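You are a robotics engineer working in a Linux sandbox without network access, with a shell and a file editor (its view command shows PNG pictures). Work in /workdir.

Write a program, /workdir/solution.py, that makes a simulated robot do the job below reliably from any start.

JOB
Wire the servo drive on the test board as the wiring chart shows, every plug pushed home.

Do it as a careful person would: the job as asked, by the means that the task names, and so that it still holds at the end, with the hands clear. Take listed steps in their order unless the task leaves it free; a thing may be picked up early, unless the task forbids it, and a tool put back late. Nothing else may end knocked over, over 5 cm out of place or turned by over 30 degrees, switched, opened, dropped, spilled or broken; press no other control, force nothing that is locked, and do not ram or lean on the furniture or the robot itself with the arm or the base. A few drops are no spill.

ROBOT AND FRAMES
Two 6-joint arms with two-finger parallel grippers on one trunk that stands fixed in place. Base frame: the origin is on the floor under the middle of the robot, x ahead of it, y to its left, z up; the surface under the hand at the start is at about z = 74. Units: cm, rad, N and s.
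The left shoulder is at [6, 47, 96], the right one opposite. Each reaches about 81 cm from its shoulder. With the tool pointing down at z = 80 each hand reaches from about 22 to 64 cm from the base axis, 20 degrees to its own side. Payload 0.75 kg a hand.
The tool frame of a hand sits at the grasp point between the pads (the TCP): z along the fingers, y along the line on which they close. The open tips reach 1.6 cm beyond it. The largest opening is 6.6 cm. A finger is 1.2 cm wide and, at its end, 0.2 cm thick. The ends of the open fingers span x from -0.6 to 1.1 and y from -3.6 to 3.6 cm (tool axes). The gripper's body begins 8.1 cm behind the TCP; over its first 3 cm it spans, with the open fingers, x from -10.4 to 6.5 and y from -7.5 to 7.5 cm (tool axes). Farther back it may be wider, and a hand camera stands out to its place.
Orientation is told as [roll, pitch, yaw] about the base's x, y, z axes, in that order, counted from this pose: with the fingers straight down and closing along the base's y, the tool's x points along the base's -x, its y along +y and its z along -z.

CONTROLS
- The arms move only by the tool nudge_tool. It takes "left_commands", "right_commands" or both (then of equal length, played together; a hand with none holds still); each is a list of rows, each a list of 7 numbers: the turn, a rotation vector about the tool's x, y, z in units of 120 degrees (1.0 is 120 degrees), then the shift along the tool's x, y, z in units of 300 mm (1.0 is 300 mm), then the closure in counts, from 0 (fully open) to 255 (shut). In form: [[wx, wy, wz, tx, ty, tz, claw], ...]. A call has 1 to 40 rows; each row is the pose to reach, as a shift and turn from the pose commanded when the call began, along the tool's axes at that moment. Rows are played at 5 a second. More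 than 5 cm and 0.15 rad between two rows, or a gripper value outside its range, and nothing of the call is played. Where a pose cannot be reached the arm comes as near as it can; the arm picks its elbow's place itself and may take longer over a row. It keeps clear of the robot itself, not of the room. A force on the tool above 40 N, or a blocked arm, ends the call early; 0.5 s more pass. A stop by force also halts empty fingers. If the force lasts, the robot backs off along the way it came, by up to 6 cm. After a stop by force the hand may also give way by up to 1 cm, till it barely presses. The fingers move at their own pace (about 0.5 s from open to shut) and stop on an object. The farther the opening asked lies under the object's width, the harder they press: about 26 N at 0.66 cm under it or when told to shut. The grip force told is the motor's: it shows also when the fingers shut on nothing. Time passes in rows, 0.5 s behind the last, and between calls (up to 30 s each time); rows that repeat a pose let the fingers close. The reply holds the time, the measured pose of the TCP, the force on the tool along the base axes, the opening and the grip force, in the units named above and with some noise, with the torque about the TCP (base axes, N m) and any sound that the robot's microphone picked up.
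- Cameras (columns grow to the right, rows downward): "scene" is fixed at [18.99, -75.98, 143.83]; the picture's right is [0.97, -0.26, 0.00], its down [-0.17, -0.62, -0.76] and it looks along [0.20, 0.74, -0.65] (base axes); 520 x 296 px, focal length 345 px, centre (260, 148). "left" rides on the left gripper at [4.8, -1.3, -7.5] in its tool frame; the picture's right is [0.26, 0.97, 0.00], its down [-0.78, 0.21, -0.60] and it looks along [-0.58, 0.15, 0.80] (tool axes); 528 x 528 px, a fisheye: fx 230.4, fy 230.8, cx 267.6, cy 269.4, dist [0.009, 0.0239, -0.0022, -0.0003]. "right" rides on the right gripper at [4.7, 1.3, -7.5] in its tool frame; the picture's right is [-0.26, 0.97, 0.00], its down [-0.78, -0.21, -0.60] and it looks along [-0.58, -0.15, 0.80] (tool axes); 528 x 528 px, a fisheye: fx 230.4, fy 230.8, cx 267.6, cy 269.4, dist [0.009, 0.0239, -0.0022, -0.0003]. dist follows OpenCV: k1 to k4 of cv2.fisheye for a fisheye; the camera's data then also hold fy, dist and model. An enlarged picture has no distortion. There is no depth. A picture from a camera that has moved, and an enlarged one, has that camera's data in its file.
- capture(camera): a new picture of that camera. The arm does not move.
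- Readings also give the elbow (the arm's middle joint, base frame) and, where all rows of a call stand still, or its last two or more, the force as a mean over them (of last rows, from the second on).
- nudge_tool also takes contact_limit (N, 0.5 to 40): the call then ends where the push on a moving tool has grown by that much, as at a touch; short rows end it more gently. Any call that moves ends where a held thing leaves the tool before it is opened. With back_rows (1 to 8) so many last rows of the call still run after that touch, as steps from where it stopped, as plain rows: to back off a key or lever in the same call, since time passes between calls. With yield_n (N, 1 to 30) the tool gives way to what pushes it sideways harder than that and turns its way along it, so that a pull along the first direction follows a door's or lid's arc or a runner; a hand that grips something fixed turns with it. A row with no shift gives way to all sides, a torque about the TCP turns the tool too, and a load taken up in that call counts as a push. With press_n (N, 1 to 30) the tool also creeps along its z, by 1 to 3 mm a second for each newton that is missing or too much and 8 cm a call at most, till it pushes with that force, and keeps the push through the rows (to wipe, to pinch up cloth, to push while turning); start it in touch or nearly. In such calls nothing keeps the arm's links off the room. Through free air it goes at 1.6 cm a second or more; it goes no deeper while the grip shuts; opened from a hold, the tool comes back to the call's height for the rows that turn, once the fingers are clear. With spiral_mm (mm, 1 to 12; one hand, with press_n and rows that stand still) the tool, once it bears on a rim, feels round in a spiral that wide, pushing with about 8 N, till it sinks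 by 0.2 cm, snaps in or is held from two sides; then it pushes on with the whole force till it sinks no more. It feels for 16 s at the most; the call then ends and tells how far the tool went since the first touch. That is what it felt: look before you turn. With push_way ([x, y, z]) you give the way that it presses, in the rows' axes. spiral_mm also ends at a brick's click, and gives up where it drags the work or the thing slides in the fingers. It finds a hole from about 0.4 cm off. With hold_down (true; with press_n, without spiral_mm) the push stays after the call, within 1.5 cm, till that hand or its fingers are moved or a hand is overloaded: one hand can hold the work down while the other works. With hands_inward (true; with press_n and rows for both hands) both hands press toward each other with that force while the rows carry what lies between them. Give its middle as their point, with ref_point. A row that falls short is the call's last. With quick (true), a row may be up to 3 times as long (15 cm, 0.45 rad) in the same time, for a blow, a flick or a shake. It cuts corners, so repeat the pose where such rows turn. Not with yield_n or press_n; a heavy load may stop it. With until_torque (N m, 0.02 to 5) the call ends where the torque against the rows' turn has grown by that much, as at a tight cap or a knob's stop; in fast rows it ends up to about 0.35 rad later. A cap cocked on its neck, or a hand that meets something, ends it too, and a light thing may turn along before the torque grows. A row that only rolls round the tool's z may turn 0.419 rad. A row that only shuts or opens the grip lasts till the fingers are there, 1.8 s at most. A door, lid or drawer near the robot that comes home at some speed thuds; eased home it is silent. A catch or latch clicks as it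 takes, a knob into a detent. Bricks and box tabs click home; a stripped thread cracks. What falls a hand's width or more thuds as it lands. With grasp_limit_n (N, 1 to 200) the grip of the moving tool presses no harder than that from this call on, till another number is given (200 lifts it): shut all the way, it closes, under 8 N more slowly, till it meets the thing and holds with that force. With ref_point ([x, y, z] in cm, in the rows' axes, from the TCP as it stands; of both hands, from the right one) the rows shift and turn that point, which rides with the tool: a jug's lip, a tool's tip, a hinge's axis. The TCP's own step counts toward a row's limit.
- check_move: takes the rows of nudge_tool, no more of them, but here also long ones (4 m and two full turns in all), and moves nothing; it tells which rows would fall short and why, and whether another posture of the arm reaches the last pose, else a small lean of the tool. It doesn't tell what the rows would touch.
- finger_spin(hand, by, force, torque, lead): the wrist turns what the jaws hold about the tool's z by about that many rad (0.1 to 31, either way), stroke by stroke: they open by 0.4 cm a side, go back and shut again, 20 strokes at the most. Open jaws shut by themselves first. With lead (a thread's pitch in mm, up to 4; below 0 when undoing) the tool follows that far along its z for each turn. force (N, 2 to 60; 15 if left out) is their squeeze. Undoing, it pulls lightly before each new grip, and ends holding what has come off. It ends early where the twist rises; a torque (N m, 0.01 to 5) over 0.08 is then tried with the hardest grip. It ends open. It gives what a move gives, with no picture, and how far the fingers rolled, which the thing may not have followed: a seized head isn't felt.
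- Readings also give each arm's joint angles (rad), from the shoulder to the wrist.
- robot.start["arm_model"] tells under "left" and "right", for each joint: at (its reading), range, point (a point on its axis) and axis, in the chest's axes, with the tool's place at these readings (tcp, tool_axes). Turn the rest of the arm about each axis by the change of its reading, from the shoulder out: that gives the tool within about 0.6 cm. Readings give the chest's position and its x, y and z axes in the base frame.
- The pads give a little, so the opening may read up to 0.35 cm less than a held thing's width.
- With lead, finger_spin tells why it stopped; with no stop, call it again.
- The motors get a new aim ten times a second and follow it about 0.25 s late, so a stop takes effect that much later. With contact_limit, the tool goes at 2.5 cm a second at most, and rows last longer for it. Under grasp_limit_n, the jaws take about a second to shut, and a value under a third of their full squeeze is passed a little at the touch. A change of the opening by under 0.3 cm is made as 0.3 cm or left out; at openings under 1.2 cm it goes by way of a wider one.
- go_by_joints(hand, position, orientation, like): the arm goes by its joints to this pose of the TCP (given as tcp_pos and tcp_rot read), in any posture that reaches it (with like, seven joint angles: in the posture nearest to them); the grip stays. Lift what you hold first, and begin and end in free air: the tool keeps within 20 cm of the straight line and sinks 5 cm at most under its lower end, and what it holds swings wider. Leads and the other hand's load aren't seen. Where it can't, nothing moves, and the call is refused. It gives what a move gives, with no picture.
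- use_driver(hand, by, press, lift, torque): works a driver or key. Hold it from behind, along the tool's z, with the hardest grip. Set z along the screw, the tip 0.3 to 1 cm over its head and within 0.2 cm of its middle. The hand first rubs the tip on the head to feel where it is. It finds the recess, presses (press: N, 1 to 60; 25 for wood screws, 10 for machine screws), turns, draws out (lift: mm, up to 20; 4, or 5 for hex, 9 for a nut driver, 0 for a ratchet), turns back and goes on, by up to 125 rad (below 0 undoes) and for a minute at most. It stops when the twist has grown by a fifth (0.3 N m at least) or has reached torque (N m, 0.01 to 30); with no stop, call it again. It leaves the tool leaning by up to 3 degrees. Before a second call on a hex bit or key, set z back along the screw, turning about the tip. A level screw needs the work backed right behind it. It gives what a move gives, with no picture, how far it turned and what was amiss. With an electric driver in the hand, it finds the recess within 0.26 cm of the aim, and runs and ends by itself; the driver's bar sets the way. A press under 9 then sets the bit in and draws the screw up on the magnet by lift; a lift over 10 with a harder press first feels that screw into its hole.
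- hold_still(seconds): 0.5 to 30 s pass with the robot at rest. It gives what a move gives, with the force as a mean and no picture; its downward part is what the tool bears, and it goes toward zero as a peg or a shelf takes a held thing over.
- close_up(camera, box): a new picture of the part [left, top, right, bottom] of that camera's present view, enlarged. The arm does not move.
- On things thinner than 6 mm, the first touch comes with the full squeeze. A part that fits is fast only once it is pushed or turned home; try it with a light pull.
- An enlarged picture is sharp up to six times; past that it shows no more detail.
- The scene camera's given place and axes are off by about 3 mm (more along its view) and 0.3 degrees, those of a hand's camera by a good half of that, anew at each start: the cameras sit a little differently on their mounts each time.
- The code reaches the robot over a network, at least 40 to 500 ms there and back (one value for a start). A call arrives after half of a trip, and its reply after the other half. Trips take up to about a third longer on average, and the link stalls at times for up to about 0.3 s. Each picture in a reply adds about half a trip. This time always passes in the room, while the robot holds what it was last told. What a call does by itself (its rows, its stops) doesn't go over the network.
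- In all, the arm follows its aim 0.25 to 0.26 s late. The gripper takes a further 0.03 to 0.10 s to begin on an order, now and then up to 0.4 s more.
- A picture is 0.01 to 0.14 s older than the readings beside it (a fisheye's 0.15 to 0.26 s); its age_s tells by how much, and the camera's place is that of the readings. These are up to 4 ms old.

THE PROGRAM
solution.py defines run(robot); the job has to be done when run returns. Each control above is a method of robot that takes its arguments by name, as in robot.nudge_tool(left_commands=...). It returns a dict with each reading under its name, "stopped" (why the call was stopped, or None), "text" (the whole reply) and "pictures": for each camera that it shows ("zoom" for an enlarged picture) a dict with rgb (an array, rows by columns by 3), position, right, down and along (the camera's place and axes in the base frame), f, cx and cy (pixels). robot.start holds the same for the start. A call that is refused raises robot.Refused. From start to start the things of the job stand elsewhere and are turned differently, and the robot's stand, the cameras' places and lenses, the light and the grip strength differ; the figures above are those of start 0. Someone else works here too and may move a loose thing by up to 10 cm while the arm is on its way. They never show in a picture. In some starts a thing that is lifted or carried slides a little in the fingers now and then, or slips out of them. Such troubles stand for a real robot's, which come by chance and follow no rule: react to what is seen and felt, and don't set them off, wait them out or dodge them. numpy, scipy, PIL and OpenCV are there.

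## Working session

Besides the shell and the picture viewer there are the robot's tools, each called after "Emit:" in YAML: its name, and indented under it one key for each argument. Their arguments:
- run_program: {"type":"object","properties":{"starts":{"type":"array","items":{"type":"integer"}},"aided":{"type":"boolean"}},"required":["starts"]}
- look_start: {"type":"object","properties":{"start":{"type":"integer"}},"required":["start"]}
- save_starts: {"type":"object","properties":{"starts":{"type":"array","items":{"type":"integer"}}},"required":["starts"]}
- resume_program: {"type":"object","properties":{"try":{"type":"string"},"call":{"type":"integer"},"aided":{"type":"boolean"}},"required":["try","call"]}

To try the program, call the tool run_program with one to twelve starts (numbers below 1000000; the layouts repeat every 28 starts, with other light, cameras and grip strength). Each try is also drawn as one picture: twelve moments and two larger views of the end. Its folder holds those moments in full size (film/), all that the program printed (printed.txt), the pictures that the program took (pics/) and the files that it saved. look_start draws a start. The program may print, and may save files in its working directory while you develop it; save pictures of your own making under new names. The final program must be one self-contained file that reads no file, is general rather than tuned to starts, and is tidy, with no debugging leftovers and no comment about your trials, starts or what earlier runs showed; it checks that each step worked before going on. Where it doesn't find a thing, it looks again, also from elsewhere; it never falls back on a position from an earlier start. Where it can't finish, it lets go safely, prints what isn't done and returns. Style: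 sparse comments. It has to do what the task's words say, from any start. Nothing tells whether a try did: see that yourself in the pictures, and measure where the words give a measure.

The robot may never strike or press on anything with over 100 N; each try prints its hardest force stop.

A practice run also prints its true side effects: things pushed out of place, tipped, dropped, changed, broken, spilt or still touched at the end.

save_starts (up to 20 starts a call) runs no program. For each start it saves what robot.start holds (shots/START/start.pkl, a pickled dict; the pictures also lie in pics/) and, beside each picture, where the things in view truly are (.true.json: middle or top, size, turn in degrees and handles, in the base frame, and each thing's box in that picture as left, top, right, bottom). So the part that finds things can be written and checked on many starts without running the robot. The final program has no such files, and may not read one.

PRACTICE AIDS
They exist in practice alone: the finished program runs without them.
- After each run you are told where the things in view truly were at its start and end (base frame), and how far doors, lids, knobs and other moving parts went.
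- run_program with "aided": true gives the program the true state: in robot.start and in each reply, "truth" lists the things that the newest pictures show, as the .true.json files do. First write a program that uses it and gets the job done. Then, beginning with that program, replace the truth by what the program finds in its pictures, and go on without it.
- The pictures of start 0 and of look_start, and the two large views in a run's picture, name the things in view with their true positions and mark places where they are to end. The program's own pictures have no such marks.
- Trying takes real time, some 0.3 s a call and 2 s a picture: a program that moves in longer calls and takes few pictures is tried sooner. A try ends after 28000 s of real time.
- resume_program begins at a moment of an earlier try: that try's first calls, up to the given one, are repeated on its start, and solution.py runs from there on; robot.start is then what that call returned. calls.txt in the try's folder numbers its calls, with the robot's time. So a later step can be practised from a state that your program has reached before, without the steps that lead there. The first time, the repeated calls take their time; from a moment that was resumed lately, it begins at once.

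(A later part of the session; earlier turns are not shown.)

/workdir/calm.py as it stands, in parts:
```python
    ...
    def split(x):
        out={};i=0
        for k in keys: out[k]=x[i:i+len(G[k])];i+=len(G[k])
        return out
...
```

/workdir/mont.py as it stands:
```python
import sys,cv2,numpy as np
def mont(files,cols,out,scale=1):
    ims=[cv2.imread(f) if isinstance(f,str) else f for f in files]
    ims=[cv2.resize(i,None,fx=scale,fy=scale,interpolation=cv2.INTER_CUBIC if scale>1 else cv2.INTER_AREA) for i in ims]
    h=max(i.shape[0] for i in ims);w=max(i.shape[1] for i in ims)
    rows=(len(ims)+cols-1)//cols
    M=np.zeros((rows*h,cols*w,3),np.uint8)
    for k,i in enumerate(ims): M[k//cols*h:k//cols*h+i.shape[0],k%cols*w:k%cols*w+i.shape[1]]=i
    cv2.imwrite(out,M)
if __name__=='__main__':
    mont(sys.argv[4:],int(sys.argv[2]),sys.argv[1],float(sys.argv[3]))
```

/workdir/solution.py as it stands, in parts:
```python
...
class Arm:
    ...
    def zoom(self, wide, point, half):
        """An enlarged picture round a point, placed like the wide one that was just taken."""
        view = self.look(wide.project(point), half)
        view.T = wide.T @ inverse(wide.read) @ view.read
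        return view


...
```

Emit:
run_program:
  starts: [100,101,102,103,104,105,106,107,108,109,110,111]

```text
start 100: the program ran to its end; ended at 911 s after 583 calls; force stops 0; side effects: none; picture: runs/029_start100/film.png
truly, at the start (base frame, cm): black lead middle [40.9, 9.8, 74.3]; black plug middle [40.0, 29.1, 74.7], turned 2.0 degrees; black plug middle [41.6, -9.5, 74.7], turned -178.0 degrees; yellow lead middle [38.6, -8.1, 74.3]; yellow plug middle [39.1, 11.2, 74.7], turned -2.0 degrees; yellow plug middle [38.0, -27.4, 74.7], turned 178.0 degrees; blue lead middle [35.5, 8.7, 74.4]; blue plug middle [35.5, 28.0, 74.8], turned 0.0 degrees; blue plug middle [35.3, -10.6, 74.8], turned 180.0 degrees; green lead middle [28.2, -10.8, 74.4]; green plug middle [27.6, 8.8, 74.8], turned 1.0 degrees; green plug middle [28.5, -30.4, 74.8], turned -179.0 degrees; red lead middle [24.3, 5.7, 74.3]; red plug middle [24.7, 31.8, 74.8], turned -1.0 degrees; red plug middle [23.7, -20.5, 74.8], turned 179.0 degrees; wiring chart middle [68.9, -5.4, 87.3], turned -90.0 degrees
truly, at the end (base frame, cm): black lead middle [36.2, 16.0, 76.1]; black plug middle [45.8, 24.5, 78.2], turned -90.0 degrees; black plug middle [45.8, 7.8, 78.2], turned -90.0 degrees; yellow lead middle [36.1, 11.2, 76.3]; yellow plug middle [45.8, 19.5, 78.2], turned -90.0 degrees; yellow plug middle [45.8, 3.2, 78.2], turned -89.0 degrees; blue lead middle [35.7, -15.8, 76.1]; blue plug middle [45.8, -10.6, 78.2], turned -90.0 degrees; blue plug middle [45.8, -20.5, 78.2], turned -90.0 degrees; green lead middle [36.9, -17.2, 76.7]; green plug middle [45.8, -6.0, 78.2], turned -90.0 degrees; green plug middle [45.8, -28.5, 78.2], turned -90.0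 degrees; red lead middle [35.5, -19.2, 76.2]; red plug middle [45.8, -1.4, 78.2], turned -91.0 degrees; red plug middle [45.8, -37.0, 78.2], turned -90.0 degrees; wiring chart middle [68.9, -5.4, 87.3], turned -90.0 degrees

start 101: the program ran to its end; ended at 785 s after 508 calls; force stops 0; side effects: none; picture: runs/029_start101/film.png
truly, at the start (base frame, cm): black lead middle [46.1, 19.5, 74.3]; black plug middle [47.1, 38.7, 74.7], turned -4.0 degrees; black plug middle [46.1, 0.2, 74.7], turned -177.0 degrees; yellow lead middle [43.8, 9.9, 74.3]; yellow plug middle [43.1, 29.2, 74.7], turned 2.0 degrees; yellow plug middle [44.4, -9.4, 74.7], turned -177.0 degrees; blue lead middle [40.7, 23.5, 74.4]; blue plug middle [42.1, 42.8, 74.8], turned -5.0 degrees; blue plug middle [38.9, 4.3, 74.8], turned 175.0 degrees; green lead middle [29.2, 2.7, 74.4]; green plug middle [27.8, 22.2, 74.8], turned 4.0 degrees; green plug middle [30.3, -16.9, 74.8], turned -176.0 degrees; red lead middle [35.8, 17.3, 74.3]; red plug middle [32.8, 43.3, 74.8], turned 6.0 degrees; red plug middle [38.4, -8.7, 74.8], turned -174.0 degrees; wiring chart middle [73.1, 11.0, 87.3], turned -90.0 degrees
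truly, at the end (base frame, cm): black lead middle [41.1, 30.6, 77.7]; black plug middle [50.8, 39.5, 78.2], turned -90.0 degrees; black plug middle [50.8, 22.8, 78.2], turned -90.0 degrees; yellow lead middle [41.2, 26.2, 76.1]; yellow plug middle [50.8, 34.5, 78.2], turned -91.0 degrees; yellow plug middle [50.8, 18.2, 78.2], turned -90.0 degrees; blue lead middle [41.5, -3.5, 76.0]; blue plug middle [50.8, 4.4, 78.2], turned -90.0 degrees; blue plug middle [50.8, -5.6, 78.2], turned -88.0 degrees; green lead middle [41.9, -2.3, 76.6]; green plug middle [50.8, 9.0, 78.2], turned -89.0 degrees; green plug middle [50.8, -13.5, 78.2], turned -90.0 degrees; red lead middle [40.6, -4.3, 76.2]; red plug middle [50.8, 13.6, 78.3], turned -89.0 degrees; red plug middle [50.8, -22.0, 78.2], turned -90.0 degrees; wiring chart middle [73.1, 11.0, 87.3], turned -90.0 degrees

start 102: the program ran to its end; ended at 915 s after 576 calls; force stops 1, the hardest at 40 N; side effects: none; picture: runs/029_start102/film.png
truly, at the start (base frame, cm): black lead middle [39.3, -5.3, 74.3]; black plug middle [36.6, 13.8, 74.8], turned 11.0 degrees; black plug middle [40.8, -24.5, 74.7], turned -176.0 degrees; yellow lead middle [29.6, -13.9, 74.3]; yellow plug middle [28.1, 5.4, 74.7], turned 4.0 degrees; yellow plug middle [31.1, -33.1, 74.7], turned -176.0 degrees; blue lead middle [37.4, 4.8, 74.3]; blue plug middle [39.7, 24.1, 74.8], turned -7.0 degrees; blue plug middle [34.6, -14.3, 74.8], turned 171.0 degrees; green lead middle [29.3, -24.4, 74.6]; green plug middle [37.3, -6.8, 74.9], turned -33.0 degrees; green plug middle [25.6, -43.4, 74.8], turned 177.0 degrees; red lead middle [25.0, -1.0, 74.3]; red plug middle [24.9, 25.1, 74.8], turned 0.0 degrees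; red plug middle [24.8, -27.2, 74.8], turned 180.0 degrees; wiring chart middle [69.0, -9.3, 87.3], turned -90.0 degrees
truly, at the end (base frame, cm): black lead middle [36.2, 11.0, 76.1]; black plug middle [45.8, 19.5, 78.2], turned -90.0 degrees; black plug middle [45.8, 2.8, 78.2], turned -90.0 degrees; yellow lead middle [36.1, 6.2, 76.4]; yellow plug middle [45.8, 14.5, 78.2], turned -90.0 degrees; yellow plug middle [45.8, -1.8, 78.2], turned -90.0 degrees; blue lead middle [35.6, -21.4, 76.3]; blue plug middle [45.8, -15.6, 78.3], turned -89.0 degrees; blue plug middle [45.8, -25.5, 78.2], turned -90.0 degrees; green lead middle [36.9, -22.4, 76.5]; green plug middle [45.7, -11.1, 78.2], turned -87.0 degrees; green plug middle [45.8, -33.4, 78.2], turned -93.0 degrees; red lead middle [35.5, -24.2, 76.4]; red plug middle [45.8, -6.4, 78.2], turned -90.0 degrees; red plug middle [45.8, -42.0, 78.2], turned -91.0 degrees; wiring chart middle [69.0, -9.3, 87.3], turned -90.0 degrees

start 103: the program ran to its end; ended at 852 s after 472 calls; force stops 0; side effects: none; picture: runs/029_start103/film.png
truly, at the start (base frame, cm): black lead middle [42.3, 11.0, 74.3]; black plug middle [43.4, 30.2, 74.7], turned -4.0 degrees; black plug middle [41.0, -8.3, 74.7], turned 176.0 degrees; yellow lead middle [40.3, -16.5, 74.3]; yellow plug middle [36.8, 2.5, 74.7], turned 10.0 degrees; yellow plug middle [43.7, -35.5, 74.7], turned -170.0 degrees; blue lead middle [31.8, -0.1, 74.4]; blue plug middle [30.1, 19.1, 74.8], turned 4.0 degrees; blue plug middle [33.1, -19.4, 74.8], turned -176.0 degrees; green lead middle [27.2, -15.8, 74.4]; green plug middle [28.1, 3.7, 74.8], turned -3.0 degrees; green plug middle [26.0, -35.4, 74.8], turned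 177.0 degrees; red lead middle [24.1, -1.7, 74.3]; red plug middle [23.9, 24.4, 74.8], turned 0.0 degrees; red plug middle [24.0, -27.9, 74.8], turned -180.0 degrees; wiring chart middle [68.5, -5.2, 87.3], turned -89.0 degrees
truly, at the end (base frame, cm): black lead middle [36.2, 16.1, 76.2]; black plug middle [45.8, 24.5, 78.2], turned -90.0 degrees; black plug middle [45.8, 7.8, 78.2], turned -90.0 degrees; yellow lead middle [36.1, 11.1, 76.3]; yellow plug middle [45.8, 19.5, 78.2], turned -90.0 degrees; yellow plug middle [45.8, 3.2, 78.2], turned -90.0 degrees; blue lead middle [35.6, -15.7, 76.2]; blue plug middle [45.8, -10.6, 78.2], turned -90.0 degrees; blue plug middle [45.8, -20.5, 78.2], turned -90.0 degrees; green lead middle [36.8, -17.2, 76.8]; green plug middle [45.8, -6.0, 78.2], turned -91.0 degrees; green plug middle [45.8, -28.5, 78.1], turned -91.0 degrees; red lead middle [35.5, -19.3, 76.3]; red plug middle [45.8, -1.4, 78.1], turned -91.0 degrees; red plug middle [45.8, -37.0, 78.1], turned -90.0 degrees; wiring chart middle [68.5, -5.2, 87.3], turned -89.0 degrees

start 104: the program ran to its end; ended at 782 s after 532 calls; force stops 0; side effects: none; picture: runs/029_start104/film.png
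truly, at the start (base frame, cm): black lead middle [41.1, -5.7, 74.3]; black plug middle [41.4, 13.6, 74.7], turned -1.0 degrees; black plug middle [40.7, -25.0, 74.7], turned 179.0 degrees; yellow lead middle [38.4, -18.5, 74.3]; yellow plug middle [39.1, 0.7, 74.7], turned -2.0 degrees; yellow plug middle [37.5, -37.8, 74.7], turned 178.0 degrees; blue lead middle [35.8, 0.7, 74.4]; blue plug middle [31.9, 19.7, 74.8], turned 11.0 degrees; blue plug middle [39.4, -18.3, 74.8], turned -170.0 degrees; green lead middle [28.9, -10.9, 74.4]; green plug middle [25.4, 8.4, 74.8], turned 13.0 degrees; green plug middle [30.6, -30.4, 74.8], turned -177.0 degrees; red lead middle [29.5, 5.0, 74.3]; red plug middle [26.3, 31.0, 74.8], turned 7.0 degrees; red plug middle [32.5, -21.0, 74.8], turned -173.0 degrees; wiring chart middle [70.3, -5.9, 87.3], turned -90.0 degrees
truly, at the end (base frame, cm): black lead middle [36.2, 15.9, 76.2]; black plug middle [45.8, 24.5, 78.2], turned -90.0 degrees; black plug middle [45.8, 7.8, 78.2], turned -89.0 degrees; yellow lead middle [36.1, 11.3, 76.3]; yellow plug middle [45.8, 19.5, 78.2], turned -90.0 degrees; yellow plug middle [45.8, 3.2, 78.2], turned -90.0 degrees; blue lead middle [35.6, -15.8, 76.1]; blue plug middle [45.8, -10.6, 78.2], turned -91.0 degrees; blue plug middle [45.8, -20.5, 78.2], turned -90.0 degrees; green lead middle [36.8, -17.3, 76.9]; green plug middle [45.8, -6.0, 78.2], turned -90.0 degrees; green plug middle [45.8, -28.5, 78.2], turned -90.0 degrees; red lead middle [35.5, -19.2, 76.3]; red plug middle [45.8, -1.4, 78.2], turned -91.0 degrees; red plug middle [45.8, -37.0, 78.1], turned -91.0 degrees

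start 105: the program ran to its end; ended at 824 s after 502 calls; force stops 0; side effects: none; picture: runs/029_start105/film.png
truly, at the start (base frame, cm): black lead middle [40.2, 13.5, 74.3]; black plug middle [39.6, 32.8, 74.7], turned 1.0 degrees; black plug middle [43.4, -5.4, 74.7], turned -163.0 degrees; yellow lead middle [38.1, -6.5, 74.3]; yellow plug middle [37.4, 12.7, 74.7], turned 0.0 degrees; yellow plug middle [39.4, -25.8, 74.7], turned -175.0 degrees; blue lead middle [34.1, 11.8, 74.3]; blue plug middle [34.0, 31.1, 74.8], turned 0.0 degrees; blue plug middle [34.3, -7.6, 74.8], turned -179.0 degrees; green lead middle [26.4, -11.1, 74.3]; green plug middle [28.4, 8.4, 74.8], turned -6.0 degrees; green plug middle [24.0, -30.5, 74.8], turned 173.0 degrees; red lead middle [27.2, 11.1, 74.5]; red plug middle [26.8, 37.0, 74.8], turned 0.0 degrees; red plug middle [35.8, -12.2, 74.8], turned -134.0 degrees; wiring chart middle [69.0, -4.3, 87.3], turned -92.0 degrees
truly, at the end (base frame, cm): black lead middle [36.2, 21.2, 76.2]; black plug middle [45.8, 29.5, 78.2], turned -90.0 degrees; black plug middle [45.8, 12.8, 78.2], turned -90.0 degrees; yellow lead middle [36.2, 16.2, 76.0]; yellow plug middle [45.8, 24.5, 78.2], turned -90.0 degrees; yellow plug middle [45.8, 8.2, 78.1], turned -90.0 degrees; blue lead middle [35.7, -10.6, 76.8]; blue plug middle [45.8, -5.6, 78.2], turned 90.0 degrees; blue plug middle [45.8, -15.5, 78.2], turned 90.0 degrees; green lead middle [37.0, -12.3, 76.3]; green plug middle [45.8, -1.0, 78.2], turned -90.0 degrees; green plug middle [45.8, -23.5, 78.2], turned -90.0 degrees; red lead middle [35.6, -14.2, 75.9]; red plug middle [45.8, 3.6, 78.2], turned -90.0 degrees; red plug middle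 [45.8, -32.0, 78.2], turned -90.0 degrees

start 106: the program ran to its end; ended at 690 s after 429 calls; force stops 0; side effects: none; picture: runs/029_start106/film.png
truly, at the start (base frame, cm): black lead middle [52.0, 11.7, 74.3]; black plug middle [52.9, 30.9, 74.7], turned -3.0 degrees; black plug middle [51.0, -7.6, 74.7], turned 177.0 degrees; yellow lead middle [44.5, -12.4, 74.4]; yellow plug middle [47.0, 6.7, 74.7], turned -5.0 degrees; yellow plug middle [41.6, -31.5, 74.7], turned 172.0 degrees; blue lead middle [46.6, -2.7, 74.3]; blue plug middle [40.2, 15.6, 74.8], turned 20.0 degrees; blue plug middle [53.1, -20.9, 74.8], turned -161.0 degrees; green lead middle [39.5, -20.9, 74.4]; green plug middle [40.4, -1.3, 74.8], turned -3.0 degrees; green plug middle [38.4, -40.5, 74.8], turned 177.0 degrees; red lead middle [35.7, -4.7, 74.3]; red plug middle [35.6, 21.4, 74.8], turned 0.0 degrees; red plug middle [35.4, -30.9, 74.8], turned 180.0 degrees
truly, at the end (base frame, cm): black lead middle [46.2, 16.0, 76.2]; black plug middle [55.8, 24.5, 78.2], turned -90.0 degrees; black plug middle [55.8, 7.8, 78.2], turned -90.0 degrees; yellow lead middle [46.1, 11.2, 76.3]; yellow plug middle [55.8, 19.5, 78.2], turned -90.0 degrees; yellow plug middle [55.8, 3.2, 78.2], turned -90.0 degrees; blue lead middle [45.6, -15.9, 76.2]; blue plug middle [55.8, -10.6, 78.2], turned -90.0 degrees; blue plug middle [55.8, -20.5, 78.2], turned -90.0 degrees; green lead middle [46.8, -17.3, 76.8]; green plug middle [55.8, -6.0, 78.2], turned -91.0 degrees; green plug middle [55.8, -28.5, 78.2], turned -90.0 degrees; red lead middle [45.5, -19.2, 76.3]; red plug middle [55.8, -1.4, 78.2], turned -91.0 degrees; red plug middle [55.8, -37.0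, 78.2], turned -91.0 degrees; wiring chart middle [79.5, -5.9, 87.3], turned -89.0 degrees

start 107: the program ran to its end; ended at 974 s after 591 calls; force stops 0; side effects: none; picture: runs/029_start107/film.png
truly, at the start (base frame, cm): black lead middle [39.9, 0.6, 74.5]; black plug middle [38.1, 19.7, 74.7], turned 3.0 degrees; black plug middle [37.6, -18.1, 74.7], turned 159.0 degrees; yellow lead middle [40.8, -7.9, 74.4]; yellow plug middle [37.5, 10.7, 74.7], turned 24.0 degrees; yellow plug middle [41.8, -27.1, 74.7], turned -176.0 degrees; blue lead middle [33.4, 6.0, 74.4]; blue plug middle [33.3, 25.3, 74.8], turned 0.0 degrees; blue plug middle [32.4, -13.2, 74.8], turned 171.0 degrees; green lead middle [30.3, -11.0, 74.4]; green plug middle [30.5, 8.6, 74.8], turned -1.0 degrees; green plug middle [29.8, -30.6, 74.8], turned 179.0 degrees; red lead middle [32.3, -0.2, 74.3]; red plug middle [29.5, 25.8, 74.8], turned 6.0 degrees; red plug middle [34.7, -26.3, 74.8], turned -175.0 degrees; wiring chart middle [69.3, -3.0, 87.3], turned -92.0 degrees
truly, at the end (base frame, cm): black lead middle [36.2, 15.9, 76.2]; black plug middle [45.8, 24.5, 78.2], turned -90.0 degrees; black plug middle [45.8, 7.8, 78.2], turned -90.0 degrees; yellow lead middle [36.5, 12.6, 76.6]; yellow plug middle [45.7, 19.6, 78.3], turned -93.0 degrees; yellow plug middle [45.8, 3.2, 78.2], turned -91.0 degrees; blue lead middle [35.8, -15.5, 76.2]; blue plug middle [45.8, -10.6, 78.2], turned -91.0 degrees; blue plug middle [45.8, -20.5, 78.2], turned 90.0 degrees; green lead middle [37.0, -17.3, 76.1]; green plug middle [45.8, -6.0, 78.2], turned -91.0 degrees; green plug middle [45.8, -28.5, 78.2], turned -90.0 degrees; red lead middle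 [35.6, -19.2, 76.4]; red plug middle [45.8, -1.4, 78.3], turned -91.0 degrees; red plug middle [45.8, -37.0, 78.2], turned -91.0 degrees

start 108: the program ran to its end; ended at 742 s after 477 calls; force stops 0; side effects: none; picture: runs/029_start108/film.png
truly, at the start (base frame, cm): black lead middle [43.1, 6.5, 74.3]; black plug middle [42.0, 25.7, 74.7], turned 3.0 degrees; black plug middle [44.0, -12.8, 74.7], turned -177.0 degrees; yellow lead middle [35.2, -19.0, 74.3]; yellow plug middle [36.0, 0.3, 74.7], turned -1.0 degrees; yellow plug middle [34.1, -38.2, 74.7], turned 173.0 degrees; blue lead middle [38.0, -0.9, 74.4]; blue plug middle [35.4, 18.3, 74.8], turned 7.0 degrees; blue plug middle [39.5, -20.2, 74.8], turned -174.0 degrees; green lead middle [31.3, -10.7, 74.4]; green plug middle [28.6, 8.7, 74.8], turned 8.0 degrees; green plug middle [32.8, -30.2, 74.8], turned -179.0 degrees; red lead middle [25.9, 0.7, 74.3]; red plug middle [28.7, 26.7, 74.8], turned -6.0 degrees; red plug middle [22.9, -25.2, 74.8], turned 174.0 degrees; wiring chart middle [68.1, -11.7, 87.3], turned -90.0 degrees
truly, at the end (base frame, cm): black lead middle [36.2, 11.1, 76.2]; black plug middle [45.8, 19.5, 78.2], turned -90.0 degrees; black plug middle [45.8, 2.8, 78.2], turned -90.0 degrees; yellow lead middle [36.1, 6.2, 76.4]; yellow plug middle [45.8, 14.5, 78.2], turned -90.0 degrees; yellow plug middle [45.8, -1.8, 78.2], turned -90.0 degrees; blue lead middle [35.6, -20.7, 76.1]; blue plug middle [45.8, -15.6, 78.2], turned -91.0 degrees; blue plug middle [45.8, -25.5, 78.2], turned -90.0 degrees; green lead middle [37.0, -22.8, 76.8]; green plug middle [45.8, -11.0, 78.2], turned -90.0 degrees; green plug middle [45.8, -33.5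, 78.2], turned -90.0 degrees; red lead middle [35.5, -24.2, 76.3]; red plug middle [45.8, -6.4, 78.2], turned -90.0 degrees; red plug middle [45.8, -42.0, 78.2], turned -91.0 degrees; wiring chart middle [68.1, -11.7, 87.3], turned -90.0 degrees

start 109: the program ran to its end; ended at 815 s after 535 calls; force stops 2, the hardest at 40 N; side effects: none; picture: runs/029_start109/film.png
truly, at the start (base frame, cm): black lead middle [39.3, 4.3, 74.3]; black plug middle [39.6, 23.6, 74.7], turned -1.0 degrees; black plug middle [39.0, -15.0, 74.7], turned 179.0 degrees; yellow lead middle [40.2, -21.2, 74.3]; yellow plug middle [43.8, -2.2, 74.7], turned -11.0 degrees; yellow plug middle [36.4, -40.1, 74.7], turned 169.0 degrees; blue lead middle [33.0, 10.9, 74.4]; blue plug middle [32.7, 30.2, 74.8], turned 1.0 degrees; blue plug middle [33.0, -8.5, 74.8], turned -179.0 degrees; green lead middle [31.8, -4.6, 74.4]; green plug middle [31.6, 15.0, 74.8], turned 0.0 degrees; green plug middle [31.7, -24.2, 74.8], turned -180.0 degrees; red lead middle [26.0, 3.0, 74.3]; red plug middle [27.0, 29.1, 74.8], turned -2.0 degrees; red plug middle [24.7, -23.1, 74.8], turned 178.0 degrees; wiring chart middle [69.5, -1.0, 87.3], turned -90.0 degrees
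truly, at the end (base frame, cm): black lead middle [36.2, 16.0, 76.1]; black plug middle [45.8, 24.5, 78.2], turned -90.0 degrees; black plug middle [45.8, 7.8, 78.2], turned -89.0 degrees; yellow lead middle [36.1, 11.0, 76.3]; yellow plug middle [45.8, 19.5, 78.2], turned -90.0 degrees; yellow plug middle [45.8, 3.2, 78.2], turned -89.0 degrees; blue lead middle [35.6, -15.7, 76.2]; blue plug middle [45.8, -10.6, 78.2], turned -90.0 degrees; blue plug middle [45.8, -20.5, 78.2], turned -90.0 degrees; green lead middle [36.8, -17.3, 76.9]; green plug middle [45.8, -6.0, 78.2], turned -90.0 degrees; green plug middle [45.8, -28.5, 78.2], turned -90.0 degrees; red lead middle [35.5, -19.2, 76.3]; red plug middle [45.8, -1.4, 78.2], turned -91.0 degrees; red plug middle [45.8, -37.0, 78.1], turned -90.0 degrees

start 110: the program ran to its end; ended at 792 s after 474 calls; force stops 0; side effects: none; picture: runs/029_start110/film.png
truly, at the start (base frame, cm): black lead middle [45.4, 3.1, 74.3]; black plug middle [42.9, 22.2, 74.7], turned 7.0 degrees; black plug middle [47.9, -16.1, 74.7], turned -173.0 degrees; yellow lead middle [44.1, -4.4, 74.3]; yellow plug middle [42.0, 14.8, 74.7], turned 6.0 degrees; yellow plug middle [46.2, -23.6, 74.7], turned -174.0 degrees; blue lead middle [38.8, 10.1, 74.4]; blue plug middle [38.5, 29.5, 74.8], turned 1.0 degrees; blue plug middle [38.8, -9.2, 74.8], turned -179.0 degrees; green lead middle [34.4, -8.0, 74.4]; green plug middle [34.4, 11.6, 74.8], turned 0.0 degrees; green plug middle [34.1, -27.6, 74.8], turned 180.0 degrees; red lead middle [30.4, 1.7, 74.3]; red plug middle [30.2, 27.9, 74.8], turned 0.0 degrees; red plug middle [30.4, -24.4, 74.8], turned -180.0 degrees
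truly, at the end (base frame, cm): black lead middle [41.2, 21.4, 76.2]; black plug middle [50.8, 29.5, 78.2], turned -90.0 degrees; black plug middle [50.8, 12.8, 78.2], turned -90.0 degrees; yellow lead middle [41.2, 15.9, 76.1]; yellow plug middle [50.8, 24.5, 78.2], turned -90.0 degrees; yellow plug middle [50.8, 8.2, 78.2], turned -89.0 degrees; blue lead middle [40.6, -10.6, 76.2]; blue plug middle [50.8, -5.6, 78.2], turned -91.0 degrees; blue plug middle [50.8, -15.5, 78.2], turned -90.0 degrees; green lead middle [41.8, -12.3, 76.9]; green plug middle [50.8, -1.0, 78.2], turned -91.0 degrees; green plug middle [50.8, -23.5, 78.2], turned -90.0 degrees; red lead middle [40.4, -14.3, 76.4]; red plug middle [50.8, 3.5, 78.3], turned -88.0 degrees; red plug middle [50.8, -32.0, 78.2], turned -90.0 degrees

start 111: the program ran to its end; ended at 749 s after 438 calls; force stops 0; side effects: none; picture: runs/029_start111/film.png
truly, at the start (base frame, cm): black lead middle [38.4, -1.0, 74.5]; black plug middle [37.9, 18.3, 74.7], turned -7.0 degrees; black plug middle [39.6, -20.2, 74.7], turned 180.0 degrees; yellow lead middle [35.9, -14.2, 74.3]; yellow plug middle [38.8, 4.7, 74.7], turned 2.0 degrees; yellow plug middle [31.9, -33.0, 74.7], turned 172.0 degrees; blue lead middle [34.2, 8.2, 74.4]; blue plug middle [35.0, 27.5, 74.8], turned 0.0 degrees; blue plug middle [31.2, -10.9, 74.8], turned 167.0 degrees; green lead middle [29.4, -20.5, 74.4]; green plug middle [30.7, -0.9, 74.8], turned -5.0 degrees; green plug middle [27.9, -40.0, 74.8], turned 176.0 degrees; red lead middle [27.0, -1.3, 74.3]; red plug middle [29.1, 24.7, 74.8], turned -5.0 degrees; red plug middle [24.6, -27.4, 74.8], turned 175.0 degrees; wiring chart middle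 [69.7, -10.4, 87.3], turned -90.0 degrees
truly, at the end (base frame, cm): black lead middle [36.2, 15.9, 76.1]; black plug middle [45.8, 24.5, 78.2], turned -90.0 degrees; black plug middle [45.8, 7.8, 78.2], turned -90.0 degrees; yellow lead middle [36.1, 11.2, 76.3]; yellow plug middle [45.8, 19.5, 78.1], turned -90.0 degrees; yellow plug middle [45.8, 3.2, 78.2], turned -90.0 degrees; blue lead middle [35.6, -15.7, 76.2]; blue plug middle [45.7, -10.6, 78.2], turned -91.0 degrees; blue plug middle [45.8, -20.5, 78.2], turned -90.0 degrees; green lead middle [36.8, -17.3, 76.8]; green plug middle [45.8, -6.0, 78.2], turned -90.0 degrees; green plug middle [45.8, -28.5, 78.1], turned -91.0 degrees; red lead middle [35.4, -19.2, 76.3]; red plug middle [45.8, -1.4, 78.2], turned -91.0 degrees; red plug middle [45.8, -37.0, 78.2], turned -90.0 degrees; wiring chart middle [69.7, -10.4, 87.3], turned -90.0 degrees
```

```bash
cd /workdir && md5sum solution.py && cp solution.py solution_029.py && wc -c runs/029*/printed.txt && ls runs/029_start100/film && cat > ends.py <<'E'
import sys,glob,cv2
from mont import mont
ims=[]
for r in sorted(sum((glob.glob(f'runs/{n}_start*') for n in sys.argv[1:]),[])):
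    fs=sorted(glob.glob(r+'/pics/*zoom.png'),key=lambda f:int(f.split('/')[-1].split('_')[0]))[-10:]
    for k,f in enumerate(fs[::-1]):
        im=cv2.resize(cv2.imread(f),(150,150),interpolation=cv2.INTER_AREA)
        if k==0: cv2.putText(im,r.split('start')[1],(3,16),0,0.55,(0,255,255),2)
        ims.append(im)
mont(ims,10,'v/a.png',1.0)
E
python3 ends.py 029
```

```text
8b0fe0b4f754a76f38a03d660be48e7b  solution.py
0 runs/029_start100/printed.txt
0 runs/029_start101/printed.txt
0 runs/029_start102/printed.txt
0 runs/029_start103/printed.txt
0 runs/029_start104/printed.txt
0 runs/029_start105/printed.txt
0 runs/029_start106/printed.txt
0 runs/029_start107/printed.txt
0 runs/029_start108/printed.txt
0 runs/029_start109/printed.txt
0 runs/029_start110/printed.txt
0 runs/029_start111/printed.txt
0 total
00_0s.png
01_39s.png
02_66s.png
03_110s.png
04_170s.png
05_214s.png
06_306s.png
07_381s.png
08_532s.png
09_732s.png
10_813s.png
11_911s.png
```

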